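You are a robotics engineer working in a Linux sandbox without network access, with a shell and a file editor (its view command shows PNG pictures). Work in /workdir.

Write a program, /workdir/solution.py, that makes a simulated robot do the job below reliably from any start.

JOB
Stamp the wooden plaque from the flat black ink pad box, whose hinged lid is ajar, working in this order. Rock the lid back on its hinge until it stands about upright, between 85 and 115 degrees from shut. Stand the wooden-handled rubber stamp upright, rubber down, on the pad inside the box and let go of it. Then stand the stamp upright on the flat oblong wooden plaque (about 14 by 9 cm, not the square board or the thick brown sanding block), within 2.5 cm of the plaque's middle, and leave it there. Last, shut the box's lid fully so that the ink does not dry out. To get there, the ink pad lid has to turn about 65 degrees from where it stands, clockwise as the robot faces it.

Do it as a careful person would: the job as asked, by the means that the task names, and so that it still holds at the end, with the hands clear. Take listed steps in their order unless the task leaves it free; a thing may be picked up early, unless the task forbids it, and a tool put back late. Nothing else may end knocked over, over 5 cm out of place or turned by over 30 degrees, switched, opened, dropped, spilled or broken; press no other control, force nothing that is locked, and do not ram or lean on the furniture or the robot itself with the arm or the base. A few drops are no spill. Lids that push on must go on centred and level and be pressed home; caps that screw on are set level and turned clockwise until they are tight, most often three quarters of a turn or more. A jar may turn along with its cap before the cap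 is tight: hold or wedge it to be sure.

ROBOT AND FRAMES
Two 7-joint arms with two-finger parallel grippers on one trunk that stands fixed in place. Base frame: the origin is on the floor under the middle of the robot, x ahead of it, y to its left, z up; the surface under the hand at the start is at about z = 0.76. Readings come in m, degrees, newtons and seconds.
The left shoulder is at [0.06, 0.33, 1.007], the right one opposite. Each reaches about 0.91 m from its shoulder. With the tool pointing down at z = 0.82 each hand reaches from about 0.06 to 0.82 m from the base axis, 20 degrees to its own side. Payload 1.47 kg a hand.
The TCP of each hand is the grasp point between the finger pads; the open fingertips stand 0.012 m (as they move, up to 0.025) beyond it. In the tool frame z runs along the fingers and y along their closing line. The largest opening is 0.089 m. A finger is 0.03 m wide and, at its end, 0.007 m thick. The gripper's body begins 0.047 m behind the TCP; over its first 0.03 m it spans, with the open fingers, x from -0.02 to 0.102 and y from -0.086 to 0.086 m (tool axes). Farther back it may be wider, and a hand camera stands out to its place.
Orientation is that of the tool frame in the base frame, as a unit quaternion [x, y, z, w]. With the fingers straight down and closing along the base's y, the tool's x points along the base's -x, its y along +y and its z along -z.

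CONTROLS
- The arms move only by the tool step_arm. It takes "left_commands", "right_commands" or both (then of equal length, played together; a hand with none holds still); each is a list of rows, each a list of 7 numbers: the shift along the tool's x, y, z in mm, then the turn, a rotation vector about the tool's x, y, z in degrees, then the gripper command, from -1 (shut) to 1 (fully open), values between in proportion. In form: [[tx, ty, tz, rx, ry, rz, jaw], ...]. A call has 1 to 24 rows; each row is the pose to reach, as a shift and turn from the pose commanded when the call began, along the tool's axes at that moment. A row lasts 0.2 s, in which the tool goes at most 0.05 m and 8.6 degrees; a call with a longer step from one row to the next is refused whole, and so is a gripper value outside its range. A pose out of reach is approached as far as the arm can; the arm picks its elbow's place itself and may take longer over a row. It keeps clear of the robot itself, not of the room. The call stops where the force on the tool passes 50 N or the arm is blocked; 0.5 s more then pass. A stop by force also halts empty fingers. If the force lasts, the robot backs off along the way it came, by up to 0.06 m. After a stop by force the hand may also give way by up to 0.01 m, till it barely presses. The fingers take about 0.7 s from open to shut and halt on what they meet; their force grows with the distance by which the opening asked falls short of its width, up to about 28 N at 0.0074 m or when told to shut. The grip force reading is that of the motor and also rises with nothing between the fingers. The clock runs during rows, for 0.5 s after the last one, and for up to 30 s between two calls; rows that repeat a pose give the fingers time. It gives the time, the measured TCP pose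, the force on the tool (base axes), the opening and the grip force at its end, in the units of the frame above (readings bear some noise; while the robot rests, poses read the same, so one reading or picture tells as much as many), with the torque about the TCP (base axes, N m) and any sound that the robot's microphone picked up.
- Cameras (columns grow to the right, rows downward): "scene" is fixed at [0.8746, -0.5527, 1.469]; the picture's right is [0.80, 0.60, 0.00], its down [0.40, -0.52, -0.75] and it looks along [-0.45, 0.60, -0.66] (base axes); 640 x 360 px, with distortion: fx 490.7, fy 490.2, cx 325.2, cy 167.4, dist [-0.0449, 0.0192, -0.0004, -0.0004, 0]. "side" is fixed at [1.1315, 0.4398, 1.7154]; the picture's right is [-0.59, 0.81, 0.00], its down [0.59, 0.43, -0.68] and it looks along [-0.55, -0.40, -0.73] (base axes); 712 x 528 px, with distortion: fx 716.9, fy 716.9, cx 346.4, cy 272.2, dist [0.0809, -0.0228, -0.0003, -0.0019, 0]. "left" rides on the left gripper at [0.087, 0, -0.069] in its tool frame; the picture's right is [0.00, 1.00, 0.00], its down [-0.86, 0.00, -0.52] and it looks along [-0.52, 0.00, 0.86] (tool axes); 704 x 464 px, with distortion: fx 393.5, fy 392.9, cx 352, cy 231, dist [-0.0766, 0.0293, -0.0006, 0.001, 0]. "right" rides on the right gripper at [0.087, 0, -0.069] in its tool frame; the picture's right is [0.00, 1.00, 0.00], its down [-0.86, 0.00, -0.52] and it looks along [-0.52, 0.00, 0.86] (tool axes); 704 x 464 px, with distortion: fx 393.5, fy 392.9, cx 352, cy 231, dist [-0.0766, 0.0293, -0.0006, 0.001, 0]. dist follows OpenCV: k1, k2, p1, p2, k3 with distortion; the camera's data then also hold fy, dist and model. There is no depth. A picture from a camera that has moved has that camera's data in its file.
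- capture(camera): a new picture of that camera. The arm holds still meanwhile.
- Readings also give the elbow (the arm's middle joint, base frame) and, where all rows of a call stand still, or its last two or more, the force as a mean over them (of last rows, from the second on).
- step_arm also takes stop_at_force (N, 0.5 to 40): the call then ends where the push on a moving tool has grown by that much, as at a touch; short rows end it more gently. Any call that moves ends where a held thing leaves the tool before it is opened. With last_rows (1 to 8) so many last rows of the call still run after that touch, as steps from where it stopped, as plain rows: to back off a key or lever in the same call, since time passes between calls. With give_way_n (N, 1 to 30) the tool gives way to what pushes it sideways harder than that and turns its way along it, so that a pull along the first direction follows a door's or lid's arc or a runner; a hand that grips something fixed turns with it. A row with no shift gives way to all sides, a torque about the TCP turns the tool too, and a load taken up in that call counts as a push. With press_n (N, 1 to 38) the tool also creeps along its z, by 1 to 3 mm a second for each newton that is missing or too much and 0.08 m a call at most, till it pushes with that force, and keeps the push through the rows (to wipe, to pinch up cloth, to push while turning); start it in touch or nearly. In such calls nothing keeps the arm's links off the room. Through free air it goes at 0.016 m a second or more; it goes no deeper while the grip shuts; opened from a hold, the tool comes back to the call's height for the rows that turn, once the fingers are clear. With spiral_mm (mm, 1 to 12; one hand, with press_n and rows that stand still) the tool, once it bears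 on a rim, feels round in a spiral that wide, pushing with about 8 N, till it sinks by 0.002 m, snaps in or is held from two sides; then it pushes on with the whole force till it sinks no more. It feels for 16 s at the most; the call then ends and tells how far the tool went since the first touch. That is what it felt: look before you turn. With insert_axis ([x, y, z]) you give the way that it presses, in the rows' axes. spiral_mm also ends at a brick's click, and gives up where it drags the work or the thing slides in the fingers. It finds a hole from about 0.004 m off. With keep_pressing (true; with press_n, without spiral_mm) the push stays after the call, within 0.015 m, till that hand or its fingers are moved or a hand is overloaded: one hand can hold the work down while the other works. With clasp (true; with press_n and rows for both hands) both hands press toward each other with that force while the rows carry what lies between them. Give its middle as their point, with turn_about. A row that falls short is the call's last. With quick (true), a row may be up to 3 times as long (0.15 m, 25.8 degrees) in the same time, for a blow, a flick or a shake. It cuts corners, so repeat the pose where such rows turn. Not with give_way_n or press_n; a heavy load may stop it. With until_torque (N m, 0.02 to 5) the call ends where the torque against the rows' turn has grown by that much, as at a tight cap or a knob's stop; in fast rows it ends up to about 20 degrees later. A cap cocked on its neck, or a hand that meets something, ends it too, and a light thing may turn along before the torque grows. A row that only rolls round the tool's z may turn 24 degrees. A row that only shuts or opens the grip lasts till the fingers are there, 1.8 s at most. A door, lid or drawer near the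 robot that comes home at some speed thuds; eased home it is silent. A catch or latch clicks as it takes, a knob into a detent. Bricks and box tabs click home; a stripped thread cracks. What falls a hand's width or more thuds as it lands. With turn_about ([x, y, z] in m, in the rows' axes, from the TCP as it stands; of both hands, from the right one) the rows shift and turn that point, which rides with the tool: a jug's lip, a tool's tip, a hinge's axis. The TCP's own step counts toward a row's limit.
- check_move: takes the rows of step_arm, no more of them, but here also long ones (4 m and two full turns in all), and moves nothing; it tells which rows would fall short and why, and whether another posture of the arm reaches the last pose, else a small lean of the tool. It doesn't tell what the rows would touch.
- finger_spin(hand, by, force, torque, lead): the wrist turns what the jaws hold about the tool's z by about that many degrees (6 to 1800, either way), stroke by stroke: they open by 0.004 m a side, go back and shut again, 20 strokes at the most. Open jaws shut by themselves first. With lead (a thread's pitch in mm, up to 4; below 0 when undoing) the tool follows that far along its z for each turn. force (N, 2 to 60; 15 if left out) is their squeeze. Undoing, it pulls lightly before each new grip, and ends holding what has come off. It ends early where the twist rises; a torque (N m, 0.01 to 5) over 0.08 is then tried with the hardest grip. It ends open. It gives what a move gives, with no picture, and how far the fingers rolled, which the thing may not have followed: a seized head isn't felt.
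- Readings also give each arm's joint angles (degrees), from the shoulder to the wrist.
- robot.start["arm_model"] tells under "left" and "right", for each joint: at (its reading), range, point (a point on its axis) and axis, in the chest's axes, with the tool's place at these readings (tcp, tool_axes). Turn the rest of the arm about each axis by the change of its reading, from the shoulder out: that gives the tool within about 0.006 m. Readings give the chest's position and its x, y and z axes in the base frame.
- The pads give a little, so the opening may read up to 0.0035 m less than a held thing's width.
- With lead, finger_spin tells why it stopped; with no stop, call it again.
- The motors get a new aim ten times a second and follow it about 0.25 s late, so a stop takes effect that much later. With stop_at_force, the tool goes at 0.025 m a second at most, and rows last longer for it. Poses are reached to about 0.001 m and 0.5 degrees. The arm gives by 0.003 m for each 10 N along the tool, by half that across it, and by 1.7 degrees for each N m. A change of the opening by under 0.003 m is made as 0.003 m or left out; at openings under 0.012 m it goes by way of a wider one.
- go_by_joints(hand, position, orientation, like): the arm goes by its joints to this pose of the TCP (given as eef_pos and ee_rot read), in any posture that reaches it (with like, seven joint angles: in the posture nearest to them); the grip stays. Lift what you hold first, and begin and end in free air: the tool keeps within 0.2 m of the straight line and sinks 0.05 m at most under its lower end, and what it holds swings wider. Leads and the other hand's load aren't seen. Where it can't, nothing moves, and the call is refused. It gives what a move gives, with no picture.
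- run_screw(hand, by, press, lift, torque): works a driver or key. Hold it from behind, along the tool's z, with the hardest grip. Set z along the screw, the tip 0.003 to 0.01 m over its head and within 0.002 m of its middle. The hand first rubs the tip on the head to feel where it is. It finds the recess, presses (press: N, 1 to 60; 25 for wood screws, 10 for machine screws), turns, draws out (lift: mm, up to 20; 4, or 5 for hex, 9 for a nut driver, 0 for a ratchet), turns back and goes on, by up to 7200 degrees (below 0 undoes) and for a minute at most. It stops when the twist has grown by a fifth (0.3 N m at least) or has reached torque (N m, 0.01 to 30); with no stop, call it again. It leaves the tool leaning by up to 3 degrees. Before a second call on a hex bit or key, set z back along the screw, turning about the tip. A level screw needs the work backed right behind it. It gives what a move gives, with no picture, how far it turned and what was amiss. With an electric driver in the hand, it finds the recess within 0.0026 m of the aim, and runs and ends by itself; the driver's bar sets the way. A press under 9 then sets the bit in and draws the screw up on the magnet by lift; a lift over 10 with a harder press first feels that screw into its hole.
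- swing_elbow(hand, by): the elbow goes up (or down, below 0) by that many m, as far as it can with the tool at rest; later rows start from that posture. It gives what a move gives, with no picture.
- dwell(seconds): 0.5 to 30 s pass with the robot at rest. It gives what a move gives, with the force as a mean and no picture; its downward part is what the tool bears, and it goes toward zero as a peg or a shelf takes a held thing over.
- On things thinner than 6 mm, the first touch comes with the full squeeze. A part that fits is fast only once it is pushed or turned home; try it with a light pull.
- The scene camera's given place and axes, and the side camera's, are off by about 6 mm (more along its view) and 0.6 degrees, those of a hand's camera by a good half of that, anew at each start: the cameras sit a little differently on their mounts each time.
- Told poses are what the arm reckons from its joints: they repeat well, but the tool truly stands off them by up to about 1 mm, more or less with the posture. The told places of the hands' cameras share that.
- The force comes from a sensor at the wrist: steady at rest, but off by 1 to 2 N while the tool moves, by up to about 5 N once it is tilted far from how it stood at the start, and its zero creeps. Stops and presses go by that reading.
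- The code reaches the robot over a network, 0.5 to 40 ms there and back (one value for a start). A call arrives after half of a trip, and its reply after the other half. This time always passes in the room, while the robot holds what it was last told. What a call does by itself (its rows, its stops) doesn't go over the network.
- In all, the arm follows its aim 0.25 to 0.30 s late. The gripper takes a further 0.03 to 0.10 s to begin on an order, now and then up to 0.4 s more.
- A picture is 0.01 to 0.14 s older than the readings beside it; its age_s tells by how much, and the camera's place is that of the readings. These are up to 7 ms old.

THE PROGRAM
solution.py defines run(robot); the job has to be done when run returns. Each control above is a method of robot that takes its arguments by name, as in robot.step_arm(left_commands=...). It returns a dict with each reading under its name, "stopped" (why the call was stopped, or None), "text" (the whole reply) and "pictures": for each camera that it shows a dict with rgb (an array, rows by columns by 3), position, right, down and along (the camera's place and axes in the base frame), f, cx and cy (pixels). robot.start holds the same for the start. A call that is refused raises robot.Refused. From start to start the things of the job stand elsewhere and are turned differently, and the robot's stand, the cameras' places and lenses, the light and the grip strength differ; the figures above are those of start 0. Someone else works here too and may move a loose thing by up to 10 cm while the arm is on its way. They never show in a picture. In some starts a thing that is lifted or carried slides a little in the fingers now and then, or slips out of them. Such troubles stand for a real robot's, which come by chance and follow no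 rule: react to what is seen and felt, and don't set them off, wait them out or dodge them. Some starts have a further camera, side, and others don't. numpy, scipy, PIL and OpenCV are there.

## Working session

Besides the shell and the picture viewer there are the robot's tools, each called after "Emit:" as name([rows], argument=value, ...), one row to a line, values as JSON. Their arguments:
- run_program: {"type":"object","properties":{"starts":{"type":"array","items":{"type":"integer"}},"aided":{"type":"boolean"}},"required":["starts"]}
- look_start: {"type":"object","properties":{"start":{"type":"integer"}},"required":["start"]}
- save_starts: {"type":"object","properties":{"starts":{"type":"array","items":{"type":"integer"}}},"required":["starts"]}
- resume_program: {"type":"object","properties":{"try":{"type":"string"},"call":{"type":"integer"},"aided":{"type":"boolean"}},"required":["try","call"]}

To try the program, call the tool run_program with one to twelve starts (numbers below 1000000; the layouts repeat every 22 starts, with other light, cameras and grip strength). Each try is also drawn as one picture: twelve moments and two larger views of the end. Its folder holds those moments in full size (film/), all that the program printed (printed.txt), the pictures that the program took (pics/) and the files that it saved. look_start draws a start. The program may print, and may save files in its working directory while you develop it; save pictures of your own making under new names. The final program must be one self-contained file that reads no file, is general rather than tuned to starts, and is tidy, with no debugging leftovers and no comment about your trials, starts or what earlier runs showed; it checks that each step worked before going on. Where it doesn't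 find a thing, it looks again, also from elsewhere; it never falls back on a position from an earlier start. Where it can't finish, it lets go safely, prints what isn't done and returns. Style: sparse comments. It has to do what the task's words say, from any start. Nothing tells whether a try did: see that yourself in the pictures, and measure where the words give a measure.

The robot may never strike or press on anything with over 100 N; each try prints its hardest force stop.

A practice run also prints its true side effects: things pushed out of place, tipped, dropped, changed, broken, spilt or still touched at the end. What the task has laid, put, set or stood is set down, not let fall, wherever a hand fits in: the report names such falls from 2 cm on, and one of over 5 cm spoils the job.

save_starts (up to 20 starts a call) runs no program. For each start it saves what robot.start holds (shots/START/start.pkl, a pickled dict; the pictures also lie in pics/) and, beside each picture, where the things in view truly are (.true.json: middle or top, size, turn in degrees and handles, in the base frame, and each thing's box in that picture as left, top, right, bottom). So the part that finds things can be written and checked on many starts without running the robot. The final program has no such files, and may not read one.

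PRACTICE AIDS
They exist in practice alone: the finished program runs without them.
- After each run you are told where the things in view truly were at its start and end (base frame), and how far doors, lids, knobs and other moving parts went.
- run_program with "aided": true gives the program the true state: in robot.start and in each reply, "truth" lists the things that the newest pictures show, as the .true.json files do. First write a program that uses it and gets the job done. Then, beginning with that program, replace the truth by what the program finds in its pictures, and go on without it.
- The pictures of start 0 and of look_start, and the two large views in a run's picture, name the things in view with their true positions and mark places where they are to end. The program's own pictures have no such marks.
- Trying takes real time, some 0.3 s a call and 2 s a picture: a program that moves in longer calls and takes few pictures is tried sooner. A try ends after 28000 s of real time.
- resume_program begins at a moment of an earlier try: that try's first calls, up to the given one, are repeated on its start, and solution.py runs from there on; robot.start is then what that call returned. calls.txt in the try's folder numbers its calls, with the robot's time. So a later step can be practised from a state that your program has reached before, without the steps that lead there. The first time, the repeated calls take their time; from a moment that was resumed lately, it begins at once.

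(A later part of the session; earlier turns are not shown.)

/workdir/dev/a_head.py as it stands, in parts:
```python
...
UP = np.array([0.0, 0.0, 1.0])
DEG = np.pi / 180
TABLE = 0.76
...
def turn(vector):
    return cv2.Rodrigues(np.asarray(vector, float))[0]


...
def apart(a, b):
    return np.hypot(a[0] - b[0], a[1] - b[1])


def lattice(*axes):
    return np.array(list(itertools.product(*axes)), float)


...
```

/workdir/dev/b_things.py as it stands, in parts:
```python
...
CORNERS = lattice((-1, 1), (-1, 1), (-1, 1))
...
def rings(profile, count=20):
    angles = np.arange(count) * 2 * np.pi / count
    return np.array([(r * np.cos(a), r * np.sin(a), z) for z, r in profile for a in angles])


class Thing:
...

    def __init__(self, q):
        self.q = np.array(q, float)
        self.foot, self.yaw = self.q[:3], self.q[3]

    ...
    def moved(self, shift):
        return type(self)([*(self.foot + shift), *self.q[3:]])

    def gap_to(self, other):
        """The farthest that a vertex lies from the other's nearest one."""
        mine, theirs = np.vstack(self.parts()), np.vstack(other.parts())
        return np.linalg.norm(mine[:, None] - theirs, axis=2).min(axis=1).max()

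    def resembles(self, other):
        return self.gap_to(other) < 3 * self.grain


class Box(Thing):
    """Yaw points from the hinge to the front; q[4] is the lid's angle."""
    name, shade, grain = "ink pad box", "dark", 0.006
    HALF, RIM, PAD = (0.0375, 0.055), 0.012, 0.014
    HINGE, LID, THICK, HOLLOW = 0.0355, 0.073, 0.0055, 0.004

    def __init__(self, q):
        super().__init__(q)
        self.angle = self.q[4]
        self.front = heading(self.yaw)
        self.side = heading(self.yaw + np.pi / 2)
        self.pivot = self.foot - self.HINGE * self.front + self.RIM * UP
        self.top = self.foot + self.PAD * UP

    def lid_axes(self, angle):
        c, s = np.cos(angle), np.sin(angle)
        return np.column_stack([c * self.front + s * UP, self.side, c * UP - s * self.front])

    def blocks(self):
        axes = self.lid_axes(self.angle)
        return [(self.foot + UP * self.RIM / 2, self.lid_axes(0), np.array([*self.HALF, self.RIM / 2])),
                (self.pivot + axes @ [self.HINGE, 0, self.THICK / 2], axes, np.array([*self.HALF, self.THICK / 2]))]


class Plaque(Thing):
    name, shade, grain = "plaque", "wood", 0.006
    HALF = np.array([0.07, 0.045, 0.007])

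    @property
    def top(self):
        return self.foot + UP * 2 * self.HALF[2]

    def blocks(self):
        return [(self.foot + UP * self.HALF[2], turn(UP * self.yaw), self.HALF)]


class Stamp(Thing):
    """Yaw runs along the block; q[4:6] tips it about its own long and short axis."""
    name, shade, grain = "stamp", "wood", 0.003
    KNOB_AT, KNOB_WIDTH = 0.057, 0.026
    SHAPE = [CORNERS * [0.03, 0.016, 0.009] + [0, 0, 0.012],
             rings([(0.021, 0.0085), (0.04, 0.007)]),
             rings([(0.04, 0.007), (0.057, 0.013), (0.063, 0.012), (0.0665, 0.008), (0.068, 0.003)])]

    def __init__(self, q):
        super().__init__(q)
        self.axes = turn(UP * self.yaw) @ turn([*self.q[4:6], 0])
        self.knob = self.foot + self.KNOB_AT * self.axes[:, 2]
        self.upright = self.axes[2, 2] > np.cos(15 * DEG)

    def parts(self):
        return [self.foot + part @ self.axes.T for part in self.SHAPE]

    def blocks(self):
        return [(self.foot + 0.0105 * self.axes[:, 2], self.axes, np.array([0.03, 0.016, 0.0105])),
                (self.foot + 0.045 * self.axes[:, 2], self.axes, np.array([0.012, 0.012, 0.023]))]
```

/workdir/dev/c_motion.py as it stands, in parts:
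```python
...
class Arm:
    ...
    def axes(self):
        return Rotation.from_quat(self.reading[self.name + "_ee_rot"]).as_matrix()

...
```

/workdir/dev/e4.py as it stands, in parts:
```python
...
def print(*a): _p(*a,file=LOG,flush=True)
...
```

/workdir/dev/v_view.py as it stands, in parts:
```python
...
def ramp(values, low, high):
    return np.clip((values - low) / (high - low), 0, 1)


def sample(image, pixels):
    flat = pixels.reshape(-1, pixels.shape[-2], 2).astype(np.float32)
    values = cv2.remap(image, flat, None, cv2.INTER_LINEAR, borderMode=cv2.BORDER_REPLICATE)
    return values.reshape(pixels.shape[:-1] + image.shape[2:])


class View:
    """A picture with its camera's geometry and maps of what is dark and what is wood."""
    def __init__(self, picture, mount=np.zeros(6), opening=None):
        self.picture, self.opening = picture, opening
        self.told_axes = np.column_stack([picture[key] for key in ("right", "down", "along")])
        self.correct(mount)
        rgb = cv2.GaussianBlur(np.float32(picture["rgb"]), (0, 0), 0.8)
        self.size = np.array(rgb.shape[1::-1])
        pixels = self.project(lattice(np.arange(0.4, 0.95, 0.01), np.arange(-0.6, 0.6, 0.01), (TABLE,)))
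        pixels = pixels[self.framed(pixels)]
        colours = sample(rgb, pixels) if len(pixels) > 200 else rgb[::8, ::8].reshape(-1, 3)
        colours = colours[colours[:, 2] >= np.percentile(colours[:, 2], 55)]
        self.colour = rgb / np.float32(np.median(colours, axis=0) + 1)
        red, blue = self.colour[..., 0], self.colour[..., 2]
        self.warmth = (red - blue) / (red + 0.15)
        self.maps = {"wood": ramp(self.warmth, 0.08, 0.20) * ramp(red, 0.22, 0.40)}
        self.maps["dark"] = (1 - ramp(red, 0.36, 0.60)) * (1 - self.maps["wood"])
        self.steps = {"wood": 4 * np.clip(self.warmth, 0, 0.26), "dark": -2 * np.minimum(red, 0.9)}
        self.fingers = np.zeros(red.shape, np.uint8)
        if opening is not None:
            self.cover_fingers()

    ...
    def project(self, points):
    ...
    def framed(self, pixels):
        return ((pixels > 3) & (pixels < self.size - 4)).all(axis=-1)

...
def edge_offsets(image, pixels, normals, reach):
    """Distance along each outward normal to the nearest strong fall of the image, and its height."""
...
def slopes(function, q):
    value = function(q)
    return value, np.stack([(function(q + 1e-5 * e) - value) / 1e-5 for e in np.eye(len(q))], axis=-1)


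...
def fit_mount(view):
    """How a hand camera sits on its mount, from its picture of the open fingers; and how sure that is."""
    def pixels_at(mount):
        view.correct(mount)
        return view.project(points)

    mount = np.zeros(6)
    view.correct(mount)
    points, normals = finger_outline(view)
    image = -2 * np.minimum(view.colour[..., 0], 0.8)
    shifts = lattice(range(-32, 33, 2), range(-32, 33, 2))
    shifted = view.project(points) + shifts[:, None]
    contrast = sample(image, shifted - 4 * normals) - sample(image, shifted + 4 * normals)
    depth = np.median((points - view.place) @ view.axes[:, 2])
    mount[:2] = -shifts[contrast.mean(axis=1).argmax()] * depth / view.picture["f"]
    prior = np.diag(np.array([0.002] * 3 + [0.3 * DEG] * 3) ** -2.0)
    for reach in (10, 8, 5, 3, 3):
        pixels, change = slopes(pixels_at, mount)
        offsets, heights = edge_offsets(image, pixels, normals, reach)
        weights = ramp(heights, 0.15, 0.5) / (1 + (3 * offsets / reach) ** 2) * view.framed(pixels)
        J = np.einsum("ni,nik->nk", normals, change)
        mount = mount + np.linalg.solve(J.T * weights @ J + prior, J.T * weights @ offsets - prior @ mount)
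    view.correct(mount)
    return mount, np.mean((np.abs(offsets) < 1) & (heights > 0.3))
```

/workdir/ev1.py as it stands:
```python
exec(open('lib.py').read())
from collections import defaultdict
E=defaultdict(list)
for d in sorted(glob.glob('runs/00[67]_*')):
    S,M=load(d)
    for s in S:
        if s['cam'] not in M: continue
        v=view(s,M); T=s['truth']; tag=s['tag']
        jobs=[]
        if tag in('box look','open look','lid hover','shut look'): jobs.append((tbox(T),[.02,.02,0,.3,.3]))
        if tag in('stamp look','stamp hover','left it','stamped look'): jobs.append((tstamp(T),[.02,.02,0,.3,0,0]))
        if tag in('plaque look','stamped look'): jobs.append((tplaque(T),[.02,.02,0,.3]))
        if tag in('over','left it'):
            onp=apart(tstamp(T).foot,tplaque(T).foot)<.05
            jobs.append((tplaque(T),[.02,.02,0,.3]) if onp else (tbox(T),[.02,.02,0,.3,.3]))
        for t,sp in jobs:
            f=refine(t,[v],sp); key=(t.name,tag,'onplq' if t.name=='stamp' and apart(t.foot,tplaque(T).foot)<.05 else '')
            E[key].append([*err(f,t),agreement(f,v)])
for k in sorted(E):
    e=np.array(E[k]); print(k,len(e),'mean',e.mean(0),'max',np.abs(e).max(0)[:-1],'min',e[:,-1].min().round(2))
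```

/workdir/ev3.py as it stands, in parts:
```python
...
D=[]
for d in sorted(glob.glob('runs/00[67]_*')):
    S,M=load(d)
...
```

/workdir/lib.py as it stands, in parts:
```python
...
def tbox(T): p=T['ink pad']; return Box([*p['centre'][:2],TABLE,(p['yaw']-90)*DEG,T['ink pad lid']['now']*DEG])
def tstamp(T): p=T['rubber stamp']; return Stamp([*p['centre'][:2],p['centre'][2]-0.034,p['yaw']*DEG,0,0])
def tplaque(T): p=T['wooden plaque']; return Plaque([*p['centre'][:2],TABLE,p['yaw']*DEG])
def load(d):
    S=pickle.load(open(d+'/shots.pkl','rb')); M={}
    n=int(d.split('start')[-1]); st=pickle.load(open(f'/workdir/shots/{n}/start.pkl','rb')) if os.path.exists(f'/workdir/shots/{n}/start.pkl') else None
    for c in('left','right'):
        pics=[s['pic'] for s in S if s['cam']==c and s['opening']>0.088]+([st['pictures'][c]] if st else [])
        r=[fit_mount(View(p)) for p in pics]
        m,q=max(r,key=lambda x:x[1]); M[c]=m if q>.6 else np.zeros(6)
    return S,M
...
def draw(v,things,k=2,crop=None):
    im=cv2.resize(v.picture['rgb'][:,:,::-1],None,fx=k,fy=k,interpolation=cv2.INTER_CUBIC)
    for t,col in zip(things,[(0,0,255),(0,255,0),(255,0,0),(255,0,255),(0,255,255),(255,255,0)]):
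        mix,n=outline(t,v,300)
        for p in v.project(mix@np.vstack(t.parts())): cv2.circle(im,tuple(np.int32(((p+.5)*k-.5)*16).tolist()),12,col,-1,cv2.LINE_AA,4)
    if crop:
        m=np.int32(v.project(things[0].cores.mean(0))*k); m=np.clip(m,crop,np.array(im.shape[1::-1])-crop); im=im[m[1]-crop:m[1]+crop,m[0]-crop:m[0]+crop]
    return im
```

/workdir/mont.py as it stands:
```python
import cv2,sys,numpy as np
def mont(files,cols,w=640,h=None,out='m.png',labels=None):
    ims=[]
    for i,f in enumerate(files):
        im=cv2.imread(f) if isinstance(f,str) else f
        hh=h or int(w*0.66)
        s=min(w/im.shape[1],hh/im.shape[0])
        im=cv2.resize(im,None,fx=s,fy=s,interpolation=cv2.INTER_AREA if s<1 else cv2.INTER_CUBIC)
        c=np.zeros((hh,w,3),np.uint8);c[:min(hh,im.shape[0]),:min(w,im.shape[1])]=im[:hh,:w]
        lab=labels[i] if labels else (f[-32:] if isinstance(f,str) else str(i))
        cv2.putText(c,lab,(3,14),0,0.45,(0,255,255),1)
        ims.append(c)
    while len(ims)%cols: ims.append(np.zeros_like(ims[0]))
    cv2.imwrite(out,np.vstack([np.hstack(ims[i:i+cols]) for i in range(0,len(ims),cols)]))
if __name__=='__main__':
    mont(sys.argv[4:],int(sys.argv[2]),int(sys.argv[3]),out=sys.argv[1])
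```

```bash
cd /workdir; python - <<'E'
s=open('dev/b_things.py').read()
s=s.replace('''    HALF, RIM, PAD = (0.0375, 0.055), 0.012, 0.014
    HINGE, LID, THICK, HOLLOW = 0.0355, 0.073, 0.0055, 0.004
''','''    HALF, RIM, PAD = (0.0357, 0.0547), 0.0115, 0.014
    HINGE, LID, THICK, HOLLOW = 0.0365, 0.0725, 0.006, 0.004
''')
s=s.replace("(self.pivot + axes @ [self.HINGE, 0, self.THICK / 2], axes, np.array([*self.HALF, self.THICK / 2]))]",
"(self.pivot + axes @ [self.HINGE, 0, self.THICK - 0.0023], axes, np.array([*self.HALF, 0.0023]))]")
s=s.replace('''    HALF = np.array([0.07, 0.045, 0.007])

    @property
    def top(self):
        return self.foot + UP * 2 * self.HALF[2]

    def blocks(self):
        return [(self.foot + UP * self.HALF[2], turn(UP * self.yaw), self.HALF)]
''','''    HALF, HEIGHT = (0.069, 0.0443), 0.014

    @property
    def top(self):
        return self.foot + UP * self.HEIGHT

    def blocks(self):
        return [(self.top - 0.002 * UP, turn(UP * self.yaw), np.array([*self.HALF, 0.002]))]
''')
s=s.replace('''    SHAPE = [CORNERS * [0.03, 0.016, 0.009] + [0, 0, 0.012],
''','''    SHAPE = [CORNERS * [0.03, 0.016, 0.009] + [0, 0, 0.012],
             lattice((-0.0298, 0.0298), (-0.0158, 0.0158), (0.021,)),
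''')
open('dev/b_things.py','w').write(s)
E
cat > dev/w_fit.py <<'E'
def outline(thing, view, count):
    """Points on the visible edges, as weights over the vertices; their normals; which are on the rim."""
    parts = thing.parts()
    pixels = view.project(np.vstack(parts))
    hulls, first = [], 0
    for part in parts:
        ring = first + cv2.convexHull(np.float32(pixels[first:first + len(part)]), returnPoints=False).ravel()
        run = pixels[np.roll(ring, -1)] - pixels[ring]
        length = np.linalg.norm(run, axis=1) + 1e-9
        hulls.append((ring, length, run[:, ::-1] * [1, -1] / length[:, None],
                      np.linalg.norm(part.mean(axis=0) - view.place)))
        first += len(part)
    spacing = sum(hull[1].sum() for hull in hulls) / count
    found = []
    for ring, length, normal, depth in hulls:
        place = np.interp(np.arange(spacing / 2, length.sum(), spacing), np.r_[0, np.cumsum(length)],
                          np.arange(len(ring) + 1))
        edge = np.minimum(place.astype(int), len(ring) - 1)
        mix = np.zeros((len(edge), len(pixels)))
        mix[np.arange(len(edge)), ring[edge]] = 1 - (place - edge)
        mix[np.arange(len(edge)), np.roll(ring, -1)[edge]] += place - edge
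        beyond = mix @ pixels + normal[edge]
        keep, rim = np.ones((2, len(edge)), bool)
        for other, _, sides, other_depth in hulls:
            if other is not ring:
                outside = (beyond @ sides.T - (pixels[other] * sides).sum(axis=1)).max(axis=1) > 0
                rim &= outside
                keep &= outside | (thing.shade == "wood" and depth < other_depth)
        found.append((mix[keep], normal[edge][keep], rim[keep]))
    return [np.concatenate(column) for column in zip(*found)]


def in_sight(thing, view, pixels, inner):
    """Which outline points are neither out of the picture nor behind the fingers or another thing."""
    other = view.maps["dark" if thing.shade == "wood" else "wood"]
    return view.framed(pixels) & (sample(view.fingers, pixels) == 0) & (sample(other, inner) < 0.6)


def edge_evidence(thing, view, pixels, normals, rim, reach):
    offsets, heights = edge_offsets(view.steps[thing.shade], pixels, normals, reach)
    strengths = ramp(heights, 0.15, 0.4)
    if isinstance(thing, Stamp):
        # Against other wood there is only a change of tone to go by.
        by_tone = ~rim | (sample(view.maps["wood"], pixels + (reach + 2) * normals) > 0.7)
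        tone_offsets, tone_heights = edge_offsets(view.tone, pixels, normals, reach)
        offsets = np.where(by_tone, tone_offsets, offsets)
        strengths = np.where(by_tone, ramp(tone_heights, 0.05, 0.2), strengths)
    return offsets, strengths


def pixels_per_metre(view, point):
    return view.picture["f"] / max(0.05, (point - view.place) @ view.axes[:, 2])


def agreement(thing, view, least_seen=0.7):
    """From 0 to 1: how much of the thing's outline the picture bears out."""
    mix, normals, rim = outline(thing, view, 200)
    pixels = view.project(mix @ np.vstack(thing.parts()))
    seen = in_sight(thing, view, pixels, pixels - 3 * normals)
    offsets, strengths = edge_evidence(thing, view, pixels, normals, rim, 3)
    slack = max(1.0, 0.0007 * pixels_per_metre(view, thing.foot))
    filled = ramp(sample(view.maps[thing.shade], pixels - 3 * normals), 0.2, 0.6)
    support = filled * (0.2 + 0.8 * strengths * (1 - ramp(np.abs(offsets), slack, 2 * slack)))
    return support[seen].sum() / max(seen.sum(), least_seen * len(seen))


def refine(thing, views, spread):
    """Pull the outline onto the pictures' edges; spread says how far each parameter may stray."""
    kind, start = type(thing), thing.q
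    prior = np.diag((np.array(spread) + 1e-6) ** -2.0)
    for reach in np.array([1.4, 1.4, 1, 0.7, 0.5, 0.35, 0.35, 0.35]) * thing.grain:
        matrix, vector = prior.copy(), prior @ (start - thing.q)
        for view in views:
            mix, normals, rim = outline(thing, view, 200)
            pixels, change = slopes(lambda q: view.project(mix @ np.vstack(kind(q).parts())), thing.q)
            span = max(2, round(reach * pixels_per_metre(view, thing.foot)))
            offsets, weights = edge_evidence(thing, view, pixels, normals, rim, span)
            edges = pixels + offsets[:, None] * normals
            weights = weights * in_sight(thing, view, edges, edges - 3 * normals) / (1 + (2.5 * offsets / span) ** 2)
            J = np.einsum("ni,nik->nk", normals, change)
            matrix += 0.3 * J.T * weights @ J
            vector += 0.3 * J.T * weights @ offsets
        thing = kind(thing.q + np.linalg.solve(matrix, vector))
    return thing


def sweep(shapes, view, low, high, count):
    """Slide the shapes, given at x = y = 0, over a rectangle of the table; the best distinct places."""
    kind = type(shapes[0])
    shade = view.maps[kind.shade]
    steps = np.arange(-4.5, 5) * kind.grain
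    cell, found = 10 * kind.grain, []
    square = lattice(steps, steps, (0,))
    for middle in lattice(*(np.arange(a, b + cell / 2, cell) for a, b in zip(low[:2], high[:2])), (0,)):
        places = middle + square
        margin = max(2, 0.8 * kind.grain * pixels_per_metre(view, middle + UP * TABLE))
        cores = view.project(places[:, None, None] + np.array([shape.cores for shape in shapes]))
        cores = cores.reshape(len(places), -1, 2)
        filled = (sample(shade, cores) > 0.4) & view.framed(cores)
        for shape, likely in zip(shapes, filled.reshape(len(places), len(shapes), -1).all(axis=2).T):
            if not likely.any():
                continue
            mix, normals, rim = outline(shape.moved(middle), view, 70)
            pixels = view.project(places[likely, None] + mix @ np.vstack(shape.parts()))
            inner, outer = pixels - margin * normals, pixels + margin * normals
            contrast = 1 - sample(shade, outer)
            if kind is Stamp:
                tone = np.linalg.norm(sample(view.tone, inner) - sample(view.tone, outer), axis=-1)
                contrast = np.maximum(contrast * rim, 0.9 * ramp(tone, 0.06, 0.35))
            seen = in_sight(shape, view, pixels, inner)
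            score = (sample(shade, inner) * (0.2 + 0.8 * contrast) * seen).sum(axis=1)
            score /= np.maximum(seen.sum(axis=1), 0.7 * seen.shape[1])
            found.append((score.max(), shape.moved(places[likely][score.argmax()])))
    best = []
    for score, thing in sorted(found, key=lambda f: -f[0]):
        if score < 0.3 or len(best) == count:
            break
        near = [other for other in best if apart(thing.foot, other.foot) < 0.035]
        if len(near) < 3 and not any(thing.resembles(other) for other in near):
            best.append(thing)
    return best


E
sed -i 's|        self.fingers = np.zeros(red.shape, np.uint8)|        self.tone = np.log(self.colour + 0.1)\n&|' dev/v_view.py
sed -i 's/mix,n=outline(t,v,300)/mix,n,_=outline(t,v,300)/' lib.py
python ev1.py
```

```text
('ink pad box', 'box look', '') 9 mean [-0.48  0.52  0.   -0.1  -0.63  0.98] max [2.63 2.52 0.   0.48 0.86] min 0.94
('ink pad box', 'left it', '') 9 mean [-0.62  1.05 -0.   -0.02 -0.16  0.77] max [2.65 3.81 0.   0.31 2.81] min 0.68
('ink pad box', 'lid hover', '') 17 mean [-0.57  0.62  0.   -0.04 -0.47  0.85] max [2.59 3.5  0.   0.47 1.41] min 0.58
('ink pad box', 'open look', '') 9 mean [-0.47  0.82 -0.    0.01 -0.2   0.94] max [3.04 2.82 0.   0.37 1.88] min 0.74
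('ink pad box', 'over', '') 11 mean [-0.26  0.36  0.   -0.07 -0.45  0.59] max [3.   2.34 0.   0.33 2.53] min 0.0
('ink pad box', 'shut look', '') 8 mean [-0.37  0.39  0.    0.09  0.78  0.91] max [1.61 3.1  0.   0.36 1.73] min 0.79
('plaque', 'left it', '') 9 mean [-0.35  0.78 -0.    0.03  0.96] max [1.77 2.44 0.   0.31] min 0.93
('plaque', 'over', '') 9 mean [-0.31  0.59 -0.    0.06  0.89] max [1.88 1.88 0.   0.27] min 0.74
('plaque', 'plaque look', '') 9 mean [-0.46  0.69 -0.   -0.    0.97] max [2.12 2.41 0.   0.22] min 0.96
('plaque', 'stamped look', '') 9 mean [-2.4   0.64  0.    0.14  0.96] max [3.49 1.71 0.   0.19] min 0.91
('stamp', 'left it', '') 9 mean [-0.22 -0.01  0.    0.1  -0.   -0.    0.72] max [1.34 2.05 0.   1.12 0.   0.  ] min 0.63
('stamp', 'left it', 'onplq') 9 mean [-0.17  0.12 -0.    0.39 -0.    0.    0.72] max [1.   1.91 0.   1.67 0.   0.  ] min 0.66
('stamp', 'stamp hover', '') 20 mean [-0.42  0.1   0.   -0.06 -0.   -0.    0.75] max [1.4  1.96 0.   2.46 0.   0.  ] min 0.61
('stamp', 'stamp look', '') 9 mean [-0.39  0.35 -0.    0.01 -0.   -0.    0.91] max [1.21 1.45 0.   0.23 0.   0.  ] min 0.89
('stamp', 'stamped look', 'onplq') 9 mean [-1.13  0.14 -0.    0.12  0.    0.    0.75] max [2.26 1.26 0.   2.11 0.   0.  ] min 0.67
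```

```bash
cd /workdir; cat > ev4.py <<'E'
exec(open('lib.py').read())
def dots(v,t,k=2,crop=None):
    im=cv2.resize(v.picture['rgb'][:,:,::-1],None,fx=k,fy=k,interpolation=cv2.INTER_CUBIC)
    cs,_=cv2.findContours(cv2.resize(v.fingers,None,fx=k,fy=k),cv2.RETR_LIST,cv2.CHAIN_APPROX_SIMPLE); cv2.drawContours(im,cs,-1,(255,128,0),1)
    P,sup,seen=support_of(t,v)
    for p,s,e in zip(P,sup,seen): cv2.circle(im,tuple(np.int32((p+.5)*k-.5).tolist()),2,(0,int(255*s),int(255-255*s)) if e else (255,0,0),-1)
    if crop:
        m=np.int32(v.project(t.cores.mean(0))*k); m=np.clip(m,crop,np.array(im.shape[1::-1])-crop); im=im[m[1]-crop:m[1]+crop,m[0]-crop:m[0]+crop]
    return im
import inspect
src=open('dev/w_fit.py').read(); a=src.index('def agreement'); b=src.index('def refine')
body=src[a:b].replace('def agreement','def support_of'); exec(body[:body.rindex('    return')]+'    return pixels,support,seen\n')
if __name__=='__main__':
  R=[]
  for d in sorted(glob.glob('runs/00[67]_*')):
    S,M=load(d)
    for s in S:
        if s['cam'] not in M: continue
        T=s['truth']; tag=s['tag']; onp=apart(tstamp(T).foot,tplaque(T).foot)<.05; jobs=[]
        if tag in('open look','lid hover','shut look') or tag in('over','left it') and not onp: jobs.append((tbox(T),[.02,.02,0,.3,.3]))
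        if tag in('left it','stamped look'): jobs.append((tstamp(T),[.02,.02,0,.3,0,0]))
        for t,sp in jobs:
            v=view(s,M); f=refine(t,[v],sp); a=agreement(f,v)
            R.append((a,t.name+tag,dots(v,f,*((4,230) if t.name=='stamp' else (1,230))),d[9:]+tag+'%.2f'%a))
  out=[];cnt={}
  for a,key,im,l in sorted(R,key=lambda r:r[0]):
    cnt[key]=cnt.get(key,0)+1
    if cnt[key]<=(3 if 'over' in key or 'stampleft' in key else 1): out.append((im,l))
  mont([o[0] for o in out[:12]],4,460,460,'m.png',[o[1] for o in out[:12]]); print('ok')
E
python ev4.py
```

```text
Traceback (most recent call last):
  File "/workdir/ev4.py", line 19, in <module>
    T=s['truth']; tag=s['tag']; onp=apart(tstamp(T).foot,tplaque(T).foot)<.05; jobs=[]
                                                         ~~~~~~~^^^
  File "<string>", line 10, in tplaque
KeyError: 'wooden plaque'
```

```bash
cd /workdir; sed -i "s/onp=apart(tstamp(T).foot,tplaque(T).foot)<.05; jobs=\[\]/onp='wooden plaque' in T and 'rubber stamp' in T and apart(tstamp(T).foot,tplaque(T).foot)<.05; jobs=[]/" ev4.py; python ev4.py
```

```text
ok
```

View /workdir/m.png

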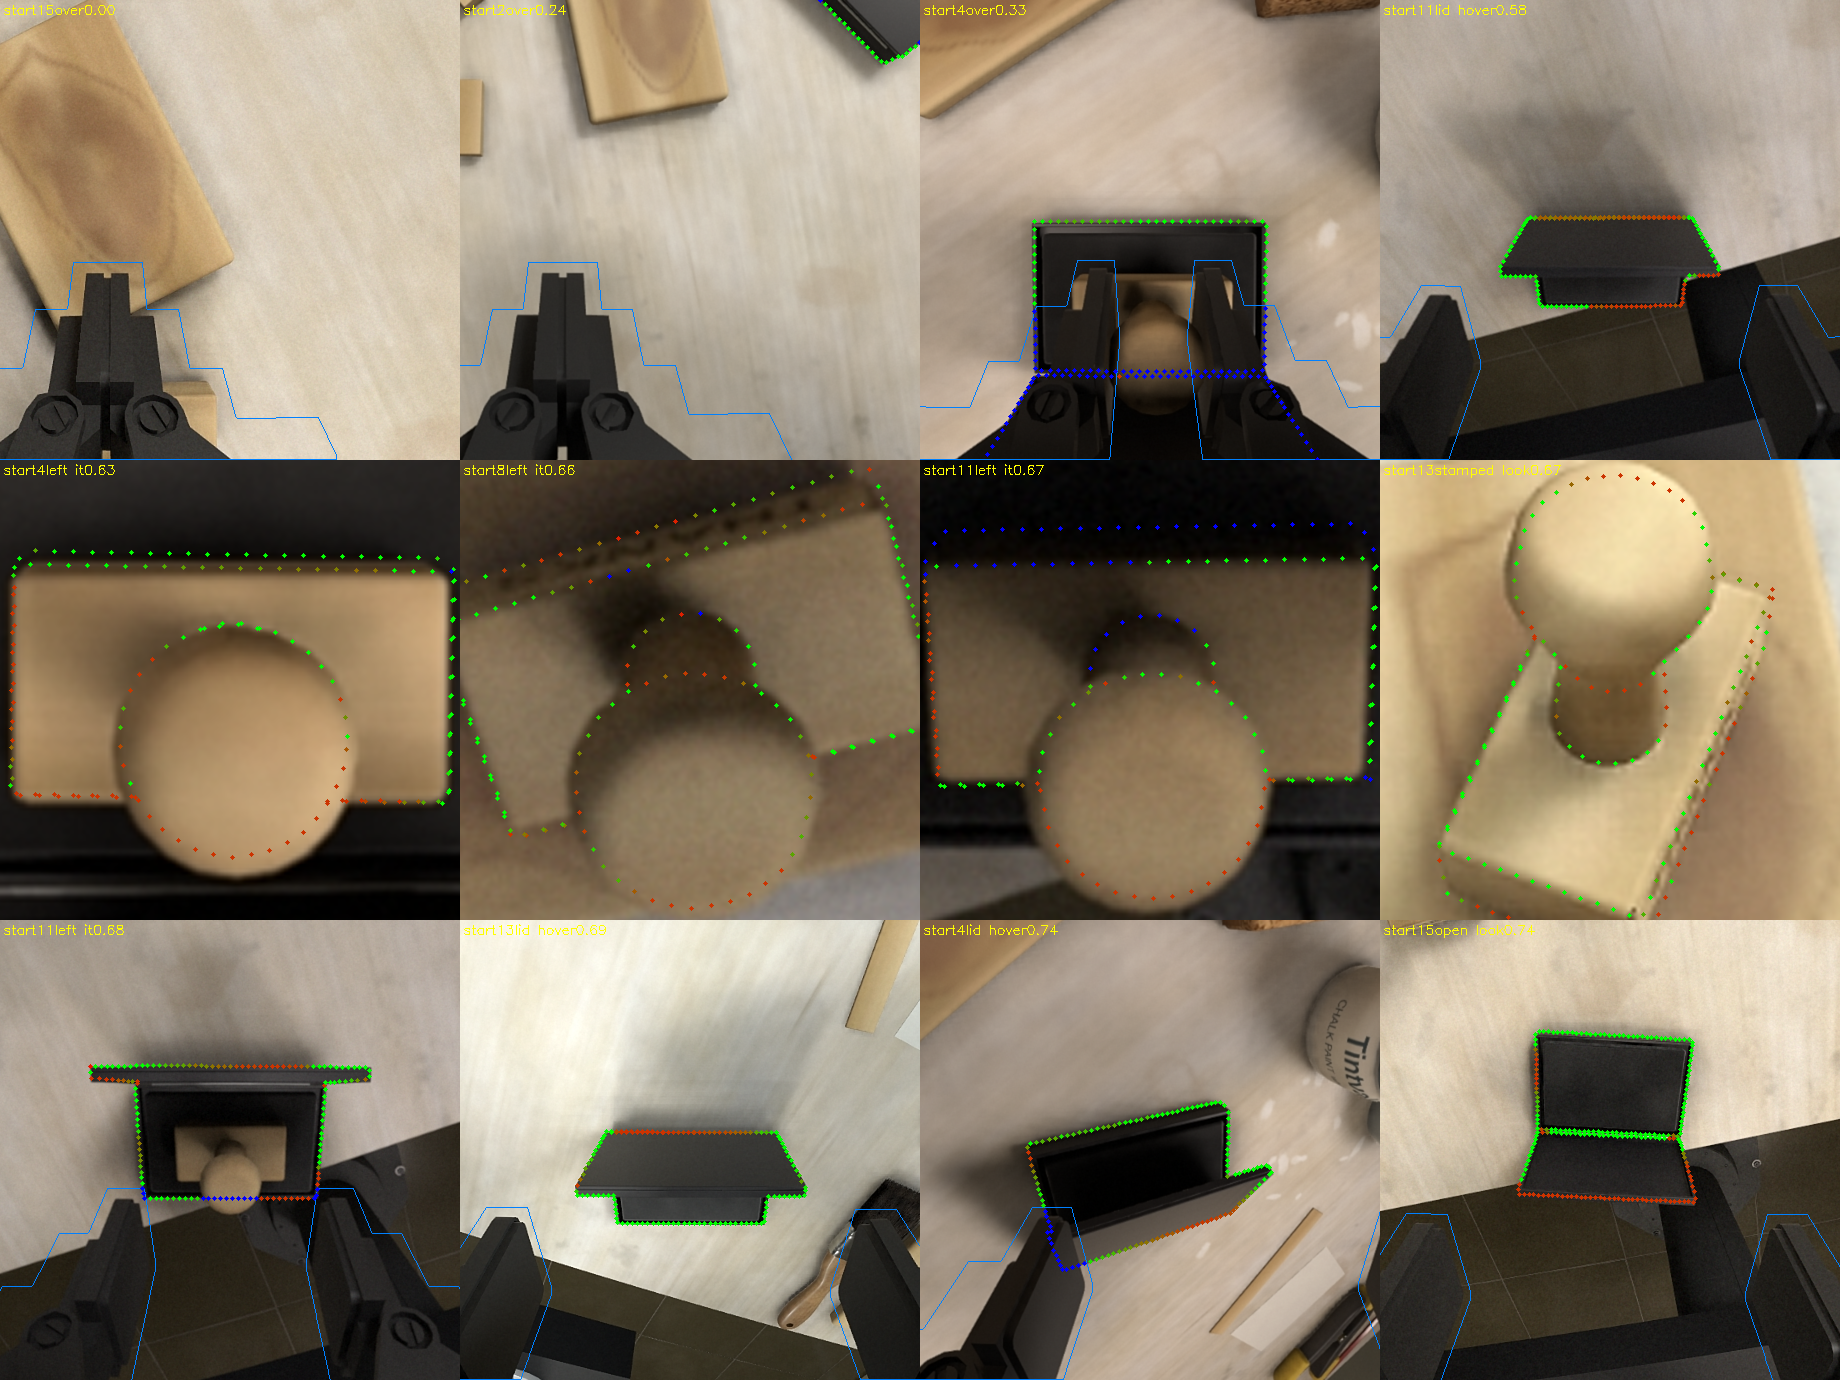

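```bash
cd /workdir; cat > ev5.py <<'E'
exec(open('lib.py').read())
D=[]
for d in sorted(glob.glob('runs/00[67]_*')):
    S,M=load(d)
    for s in S:
        if s['cam'] in M and s['tag'] in('stamp look','stamped look','left it','stamp hover'): D.append((view(s,M),tstamp(s['truth']).q))
def make(q,d):
    t=Stamp(q)
    t.SHAPE=[lattice((-d[0],d[0]),(-d[1],d[1]),(d[2],d[3])),lattice((-d[0]+2e-4,d[0]-2e-4),(-d[1]+2e-4,d[1]-2e-4),(d[3],)),
      rings([(d[3],d[4]),(0.04,d[5])]),rings([(0.04,d[5]),(0.05,d[6]),(0.055,d[7]),(0.06,d[8]),(0.064,d[9]),(0.067,d[10]),(d[11],0.002)])]
    return t
dim0=np.array([.03,.016,.003,.021,.0085,.007,.011,.013,.013,.0115,.007,.068]); dim=dim0.copy(); free=[0,1,3]; qs=[q.copy() for v,q in D]
for reach in (5,4,3,3,3,3,2,2):
    n=len(dim); N=n+len(D)*3; H=np.eye(N)*1e2; g=np.zeros(N); res=[]
    H[:n,:n]+=np.eye(n)*4e6; g[:n]+=4e6*(dim0-dim)
    for i,((v,q0),q) in enumerate(zip(D,qs)):
        t=make(q,dim); mix,nor,rim=outline(t,v,300)
        def f(x):
            qq=q.copy(); qq[free]=x[n:]; return v.project(mix@np.vstack(make(qq,x[:n]).parts()))
        px,ch=slopes(f,np.r_[dim,q[free]])
        off,w=edge_evidence(t,v,px,nor,rim,reach); w=w*in_sight(t,v,px,px-3*nor)/(1+(2*off/reach)**2)
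        J=np.einsum('ni,nik->nk',nor,ch); idx=np.r_[np.arange(n),n+i*3+np.arange(3)]
        H[np.ix_(idx,idx)]+=J.T*w@J; g[idx]+=J.T*w@off; res.append(np.sqrt((w*off**2).sum()/w.sum()))
    x=np.linalg.solve(H,g); dim+=x[:n]
    for i,q in enumerate(qs): q[free]+=x[n+i*3:n+i*3+3]
    print(dim*1000,np.mean(res))
E
python ev5.py
```

```text
[30.42 16.23  2.65 18.42  8.7   6.99 11.   13.75 13.18 11.96  7.   68.  ] 1.5682110694803393
[30.42 16.2   3.13 18.59  8.79  6.57 11.   13.8  13.59 12.25  7.   68.  ] 1.0253230709332006
[30.46 16.21  3.01 18.37  8.84  6.38 11.   13.92 13.68 12.22  7.   68.  ] 0.8350686069927352
[30.49 16.21  2.96 18.22  8.85  6.22 11.   13.97 13.71 12.2   7.   68.  ] 0.8156675707377897
[30.52 16.23  2.87 18.04  8.86  6.11 11.   14.02 13.71 12.16  7.   68.  ] 0.8064215603890416
[30.54 16.24  2.76 17.91  8.86  5.99 11.   14.05 13.7  12.12  7.   68.  ] 0.8023675285035706
[30.51 16.22  2.79 17.96  8.87  5.9  11.   14.06 13.72 12.11  7.   68.  ] 0.6729651619933824
[30.51 16.21  2.78 17.93  8.87  5.87 11.   14.07 13.72 12.09  7.   68.  ] 0.6626104636212323
```

```bash
cd /workdir; python - <<'E'
s=open('dev/b_things.py').read()
a=s.index("    KNOB_AT, KNOB_WIDTH"); b=s.index("    def __init__",a)
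s=s[:a]+'''    KNOB_AT, KNOB_WIDTH = 0.057, 0.028
    SHAPE = [lattice((-0.0304, 0.0304), (-0.0162, 0.0162), (0.003, 0.018)),
             lattice((-0.0302, 0.0302), (-0.016, 0.016), (0.018,)),
             rings([(0.018, 0.0088), (0.04, 0.006)]),
             rings([(0.04, 0.006), (0.055, 0.014), (0.06, 0.0137), (0.064, 0.012), (0.068, 0.005)])]

'''+s[b:]
s=s.replace('''        return [(self.foot + 0.0105 * self.axes[:, 2], self.axes, np.array([0.03, 0.016, 0.0105])),
                (self.foot + 0.045 * self.axes[:, 2], self.axes, np.array([0.012, 0.012, 0.023]))]
''','''        return [(self.foot + height * self.axes[:, 2], self.axes, np.array(half)) for height, half in (
            (0.009, (0.03, 0.016, 0.009)), (0.031, (0.008, 0.008, 0.013)), (0.056, (0.013, 0.013, 0.012)))]

    @functools.cached_property
    def cores(self):
        return self.foot + np.array([[-0.021, 0, 0.018], [0.021, 0, 0.018], [0, 0, 0.056]]) @ self.axes.T
''')
open('dev/b_things.py','w').write(s)
s=open('dev/w_fit.py').read()
a=s.index("def edge_evidence"); b=s.index("def pixels_per_metre")
s=s[:a]+'''def edge_evidence(thing, view, pixels, normals, rim, reach):
    """Where the picture's edges lie along the normals, and how clear they are."""
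    offsets, heights = edge_offsets(view.steps[thing.shade], pixels, normals, reach)
    tone_offsets, tone_heights = edge_offsets(view.tone, pixels, normals, reach)
    # Against the same shade there is only a change of tone to go by.
    by_tone = ~rim | (sample(view.maps[thing.shade], pixels + (reach + 2) * normals) > 0.7)
    return (np.where(by_tone, tone_offsets, offsets),
            np.where(by_tone, thing.trust_in_tone * ramp(tone_heights, 0.05, 0.2), ramp(heights, 0.15, 0.4)))


'''+s[b:]
open('dev/w_fit.py','w').write(s)
s=open('dev/b_things.py').read()
s=s.replace('name, shade, grain = "ink pad box", "dark", 0.006','name, shade, grain, trust_in_tone = "ink pad box", "dark", 0.006, 0.5')
s=s.replace('name, shade, grain = "plaque", "wood", 0.006','name, shade, grain, trust_in_tone = "plaque", "wood", 0.006, 0.3')
s=s.replace('name, shade, grain = "stamp", "wood", 0.003','name, shade, grain, trust_in_tone = "stamp", "wood", 0.003, 1.0')
open('dev/b_things.py','w').write(s)
E
python ev1.py
cat > ev6.py <<'E'
exec(open('lib.py').read())
# whole-table search in the start pictures
def truth(n):
    T={}
    for f in glob.glob(f'shots/{n}/**/*.true.json',recursive=True):
        t=json.load(open(f))
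        for x in (t if isinstance(t,list) else t.get('things',t)):
            if 'centre' in x: T[x['name']]=x
    return T
SH={Box:[Box([0,0,TABLE,y*DEG,a*DEG]) for y in range(0,360,15) for a in (0,35,65,100)],
    Plaque:[Plaque([0,0,TABLE,y*DEG]) for y in range(0,180,10)],
    Stamp:[Stamp([0,0,TABLE,y*DEG,0,0]) for y in range(0,180,20)]}
SP={Box:[.02,.02,0,.3,.4],Plaque:[.02,.02,0,.3],Stamp:[.02,.02,0,.4,0,0]}
if __name__=='__main__':
  for n in map(int,sys.argv[2:]):
    st=pickle.load(open(f'shots/{n}/start.pkl','rb')); T=truth(n); v=View(st['pictures'][sys.argv[1]]); line=f'{n:2d}'
    for kind,tf in((Box,tbox),(Plaque,tplaque),(Stamp,tstamp)):
        t0=time.time(); c=sweep(SH[kind],v,(0.36,-0.6),(0.92,0.6),10); t1=time.time()
        c=[refine(x,[v],SP[kind]) for x in c]; sc=[agreement(x,v) for x in c]; t=tf(T)
        good=[(s,i) for i,(x,s) in enumerate(zip(c,sc)) if x.gap_to(t)<.03]; bad=[s for x,s in zip(c,sc) if apart(x.foot,t.foot)>.04]; mid=[s for x,s in zip(c,sc) if apart(x.foot,t.foot)<=.04 and x.gap_to(t)>=.03]
        line+=' | %s %.2f#%d near %.2f far %.2f %.1f+%.1fs'%(kind.__name__[:3],*(max(good) if good else (0,-1)),max(mid+[0]),max(bad+[0]),t1-t0,time.time()-t1)
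    print(line,flush=True)
E
python ev6.py scene 0 1 2 3
```

```text
('ink pad box', 'box look', '') 9 mean [-0.48  0.52  0.   -0.1  -0.63  0.97] max [2.63 2.52 0.   0.47 0.86] min 0.92
('ink pad box', 'left it', '') 9 mean [-0.5   0.97 -0.   -0.02  0.07  0.79] max [2.21 3.92 0.   0.3  2.81] min 0.69
('ink pad box', 'lid hover', '') 17 mean [-0.55  0.61  0.   -0.05 -0.48  0.85] max [2.59 3.48 0.   0.47 1.38] min 0.72
('ink pad box', 'open look', '') 9 mean [-0.48  0.82 -0.   -0.    0.01  0.85] max [3.   2.8  0.   0.41 0.49] min 0.69
('ink pad box', 'over', '') 11 mean [-0.29  0.    0.    0.06 -0.04  0.58] max [3.01 1.67 0.   2.43 4.7 ] min 0.0
('ink pad box', 'shut look', '') 8 mean [-0.33  0.55  0.    0.07  0.91  0.91] max [1.79 2.33 0.   0.36 2.78] min 0.79
('plaque', 'left it', '') 9 mean [-0.35  0.78 -0.    0.03  0.96] max [1.77 2.44 0.   0.31] min 0.93
('plaque', 'over', '') 9 mean [-0.31  0.59 -0.    0.06  0.89] max [1.88 1.88 0.   0.27] min 0.74
('plaque', 'plaque look', '') 9 mean [-0.46  0.69 -0.   -0.    0.97] max [2.12 2.41 0.   0.22] min 0.96
('plaque', 'stamped look', '') 9 mean [-2.4   0.64  0.    0.14  0.96] max [3.49 1.71 0.   0.19] min 0.91
('stamp', 'left it', '') 9 mean [-0.89  0.11  0.    0.1  -0.   -0.    0.8 ] max [2.3  1.45 0.   1.33 0.   0.  ] min 0.62
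('stamp', 'left it', 'onplq') 9 mean [-0.67 -0.12 -0.    0.24  0.    0.    0.79] max [1.74 1.5  0.   1.22 0.   0.  ] min 0.75
('stamp', 'stamp hover', '') 20 mean [-0.95  0.04  0.    0.07  0.    0.    0.85] max [2.32 1.79 0.   1.18 0.   0.  ] min 0.68
('stamp', 'stamp look', '') 9 mean [-0.4   0.4  -0.   -0.01 -0.   -0.    0.93] max [1.21 1.36 0.   0.23 0.   0.  ] min 0.9
('stamp', 'stamped look', 'onplq') 9 mean [ 0.63  0.3  -0.    0.21 -0.    0.    0.8 ] max [1.74 1.2  0.   1.42 0.   0.  ] min 0.76
 0 | Box 0.88#0 near 0.76 far 0.61 3.2+0.1s | Pla 0.82#2 near 0.44 far 0.54 0.3+0.1s | Sta 0.91#0 near 0.00 far 0.59 0.4+0.2s
 1 | Box 0.83#0 near 0.65 far 0.59 4.3+0.1s | Pla 0.98#5 near 0.00 far 0.79 0.6+0.1s | Sta 0.93#1 near 0.00 far 0.64 0.7+0.2s
 2 | Box 0.99#1 near 0.62 far 0.53 3.0+0.2s | Pla 0.98#3 near 0.00 far 0.70 0.5+0.1s | Sta 0.90#0 near 0.00 far 0.71 0.6+0.2s
 3 | Box 0.98#1 near 0.47 far 0.59 2.1+0.1s | Pla 0.96#6 near 0.00 far 0.79 0.5+0.1s | Sta 0.89#0 near 0.00 far 0.64 0.7+0.2s
```

```bash
cd /workdir; export OMP_NUM_THREADS=1; (python ev6.py scene $(seq 4 21) > a.txt &  python ev6.py scene $(seq 22 39) > b.txt; wait); cat a.txt b.txt | sed 's/ [0-9.]*+[0-9.]*s//g; s/near/n/g; s/far/f/g'
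```

```text
 4 | Box 0.98#4 n 0.56 f 0.71 | Pla 0.90#0 n 0.00 f 0.75 | Sta 0.93#1 n 0.00 f 0.64Traceback (most recent call last):
  File "/workdir/ev6.py", line 19, in <module>
    c=[refine(x,[v],SP[kind]) for x in c]; sc=[agreement(x,v) for x in c]; t=tf(T)
                                                                             ~~^^^
  File "<string>", line 10, in tplaque
KeyError: 'wooden plaque'
Traceback (most recent call last):
  File "/workdir/ev6.py", line 19, in <module>
    c=[refine(x,[v],SP[kind]) for x in c]; sc=[agreement(x,v) for x in c]; t=tf(T)
                                                                             ~~^^^
  File "<string>", line 10, in tplaque
KeyError: 'wooden plaque'
```

```bash
cd /workdir; python - <<'E'
s=open('ev6.py').read()
s=s.replace("t=tf(T)\n","\n        try: t=tf(T)\n        except KeyError: line+=' | %s ---- f %.2f'%(kind.__name__[:3],max(sc+[0])); continue\n")
open('ev6.py','w').write(s)
E
export OMP_NUM_THREADS=1; (python ev6.py scene $(seq 4 21) > a.txt &  python ev6.py scene $(seq 22 39) > b.txt; wait); cat a.txt b.txt | sed 's/ [0-9.]*+[0-9.]*s//g; s/near/n/g; s/far/f/g; s/0\././g'
```

```text
 4 | Box .98#4 n .56 f .71 | Pla .90#0 n .00 f .75 | Sta .93#1 n .00 f .64
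 5 | Box 1.00#1 n .75 f .64 | Pla ---- f 1.00 | Sta .90#0 n .00 f .61
 6 | Box .99#0 n .77 f .66 | Pla 1.00#8 n .00 f .74 | Sta .93#0 n .53 f .68
 7 | Box .99#2 n .00 f .67 | Pla ---- f 1.00 | Sta .86#1 n .00 f .66
 8 | Box .92#1 n .00 f .71 | Pla ---- f .99 | Sta .91#0 n .00 f .63
 9 | Box .90#0 n .64 f .53 | Pla .96#0 n .00 f .75 | Sta .94#0 n .00 f .57
10 | Box .96#0 n .61 f .66 | Pla 1.00#0 n .00 f .68 | Sta .92#0 n .00 f .63
11 | Box .80#1 n .67 f .63 | Pla .85#7 n .00 f .74 | Sta .97#0 n .00 f .58
12 | Box 1.00#0 n .00 f .71 | Pla 1.00#5 n .00 f .71 | Sta .86#0 n .00 f .67
13 | Box .98#0 n .47 f .52 | Pla .98#1 n .00 f .46 | Sta .89#0 n .00 f .64
14 | Box .84#1 n .82 f .68 | Pla .99#7 n .00 f .63 | Sta .89#0 n .00 f .64
15 | Box .93#0 n .54 f .82 | Pla .87#0 n .00 f .77 | Sta .93#0 n .00 f .59
16 | Box .86#5 n .00 f .69 | Pla .62#4 n .00 f .77 | Sta .95#1 n .00 f .63
17 | Box 1.00#1 n .74 f .58 | Pla .97#4 n .00 f .69 | Sta .92#1 n .00 f .62
18 | Box .86#1 n .00 f .69 | Pla .99#5 n .00 f .61 | Sta .88#0 n .00 f .66
19 | Box 1.00#0 n .64 f .54 | Pla .89#6 n .00 f .77 | Sta .94#1 n .00 f .58
20 | Box 1.00#0 n .71 f .58 | Pla .83#0 n .46 f .47 | Sta .92#0 n .00 f .57
21 | Box .99#0 n .70 f .61 | Pla .74#3 n .00 f .69 | Sta .93#1 n .00 f .48
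22 | Box .79#0 n .61 f .64 | Pla ---- f .88 | Sta .89#0 n .00 f .59
23 | Box .82#1 n .66 f .69 | Pla .99#5 n .00 f .64 | Sta .93#1 n .00 f .60
24 | Box 1.00#2 n .78 f .48 | Pla .97#0 n .00 f .71 | Sta .90#1 n .00 f .56
25 | Box .97#0 n .00 f .67 | Pla .99#5 n .00 f .79 | Sta .91#1 n .00 f .65
26 | Box 1.00#0 n .66 f .57 | Pla .90#1 n .47 f .46 | Sta .90#0 n .00 f .62
27 | Box .99#0 n .70 f .70 | Pla .99#0 n .43 f .56 | Sta .95#0 n .00 f .57
28 | Box .98#0 n .71 f .70 | Pla .99#5 n .00 f .78 | Sta .92#1 n .62 f .65
29 | Box 1.00#0 n .00 f .74 | Pla 1.00#0 n .00 f .73 | Sta .93#1 n .00 f .66
30 | Box .98#0 n .73 f .51 | Pla 1.00#4 n .44 f .74 | Sta .94#2 n .00 f .68
31 | Box .68#4 n .99 f .72 | Pla .00#-1 n 1.00 f .75 | Sta .95#2 n .00 f .62
32 | Box .98#0 n .65 f .62 | Pla 1.00#8 n .00 f .70 | Sta .88#0 n .00 f .70
33 | Box .83#1 n .63 f .70 | Pla 1.00#0 n .54 f .58 | Sta .96#1 n .00 f .58
34 | Box .00#-1 n .00 f .67 | Pla 1.00#5 n .00 f .69 | Sta .86#1 n .53 f .67
35 | Box .99#2 n .73 f .50 | Pla .99#0 n .45 f .46 | Sta .94#0 n .00 f .62
36 | Box .90#1 n .62 f .59 | Pla ---- f .72 | Sta .90#0 n .00 f .63
37 | Box .96#0 n .77 f .59 | Pla .99#0 n .00 f .63 | Sta .88#1 n .00 f .55
38 | Box .99#1 n .78 f .69 | Pla .99#0 n .45 f .46 | Sta .91#0 n .00 f .70
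39 | Box .97#2 n .00 f .70 | Pla 1.00#7 n .00 f .69 | Sta .93#0 n .00 f .64
```

```bash
cd /workdir; cat > ev7.py <<'E'
src=open('ev6.py').read(); exec(src[:src.index("if __name__")])
ims=[];lab=[]
for n in map(int,sys.argv[2:]):
    st=pickle.load(open(f'shots/{n}/start.pkl','rb')); v=View(st['pictures'][sys.argv[1]]); out=[]; T=truth(n)
    for kind,tf in((Box,tbox),(Plaque,tplaque),(Stamp,tstamp)):
        c=[refine(x,[v],SP[kind]) for x in sweep(SH[kind],v,(0.36,-0.6),(0.92,0.6),10)]
        out.append(max(c,key=lambda x:agreement(x,v)))
        try: print(n,kind.name,out[-1].q,tf(T).q)
        except KeyError: print(n,kind.name,out[-1].q)
    ims.append(draw(v,out,1)); lab.append(str(n))
mont(ims,3,640,360,'m.png',lab)
E
python ev7.py scene 5 31 34 16 36 22
```

```text
5 ink pad box [ 0.62 -0.    0.76  3.22  0.62] [ 0.63 -0.01  0.76 -3.07  0.61]
5 plaque [ 0.79 -0.03  0.76  0.  ]
5 stamp [ 0.64  0.18  0.76  1.57  0.   -0.  ] [ 0.65  0.17  0.76 -1.57  0.    0.  ]
31 ink pad box [ 0.6  -0.08  0.76  4.06  0.61] [ 0.59 -0.11  0.76 -2.22  0.61]
31 plaque [ 0.77  0.05  0.76 -0.01] [0.75 0.02 0.76 0.  ]
31 stamp [ 0.55  0.21  0.76  1.52 -0.   -0.  ] [ 0.54  0.19  0.76 -1.57  0.    0.  ]
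34 ink pad box [ 0.93 -0.6   0.76  1.71 -0.09] [ 0.59 -0.23  0.76 -3.3   0.61]
34 plaque [0.76 0.07 0.76 3.14] [0.75 0.07 0.76 0.  ]
34 stamp [ 0.58  0.22  0.76  1.57 -0.    0.  ] [ 0.57  0.22  0.76 -1.57  0.    0.  ]
16 ink pad box [ 0.63 -0.03  0.76  1.71  0.6 ] [ 0.63 -0.02  0.76 -4.59  0.61]
16 plaque [ 0.57 -0.58  0.76  1.56] [0.8  0.02 0.76 0.  ]
16 stamp [ 0.67  0.17  0.76  1.56 -0.   -0.  ] [ 0.67  0.18  0.76 -1.57  0.    0.  ]
36 ink pad box [0.45 0.03 0.76 1.49 0.68] [0.46 0.02 0.76 1.5  0.61]
36 plaque [ 0.75  0.01  0.76 -0.01]
36 stamp [ 0.64  0.18  0.76  1.58  0.   -0.  ] [ 0.64  0.18  0.76 -1.57  0.    0.  ]
22 ink pad box [ 0.45 -0.16  0.76  1.22 -0.13] [ 0.46 -0.16  0.76  1.24  0.61]
22 plaque [0.75 0.02 0.76 3.14]
22 stamp [ 0.6   0.15  0.76  1.57 -0.   -0.  ] [ 0.6   0.15  0.76 -1.57  0.    0.  ]
```

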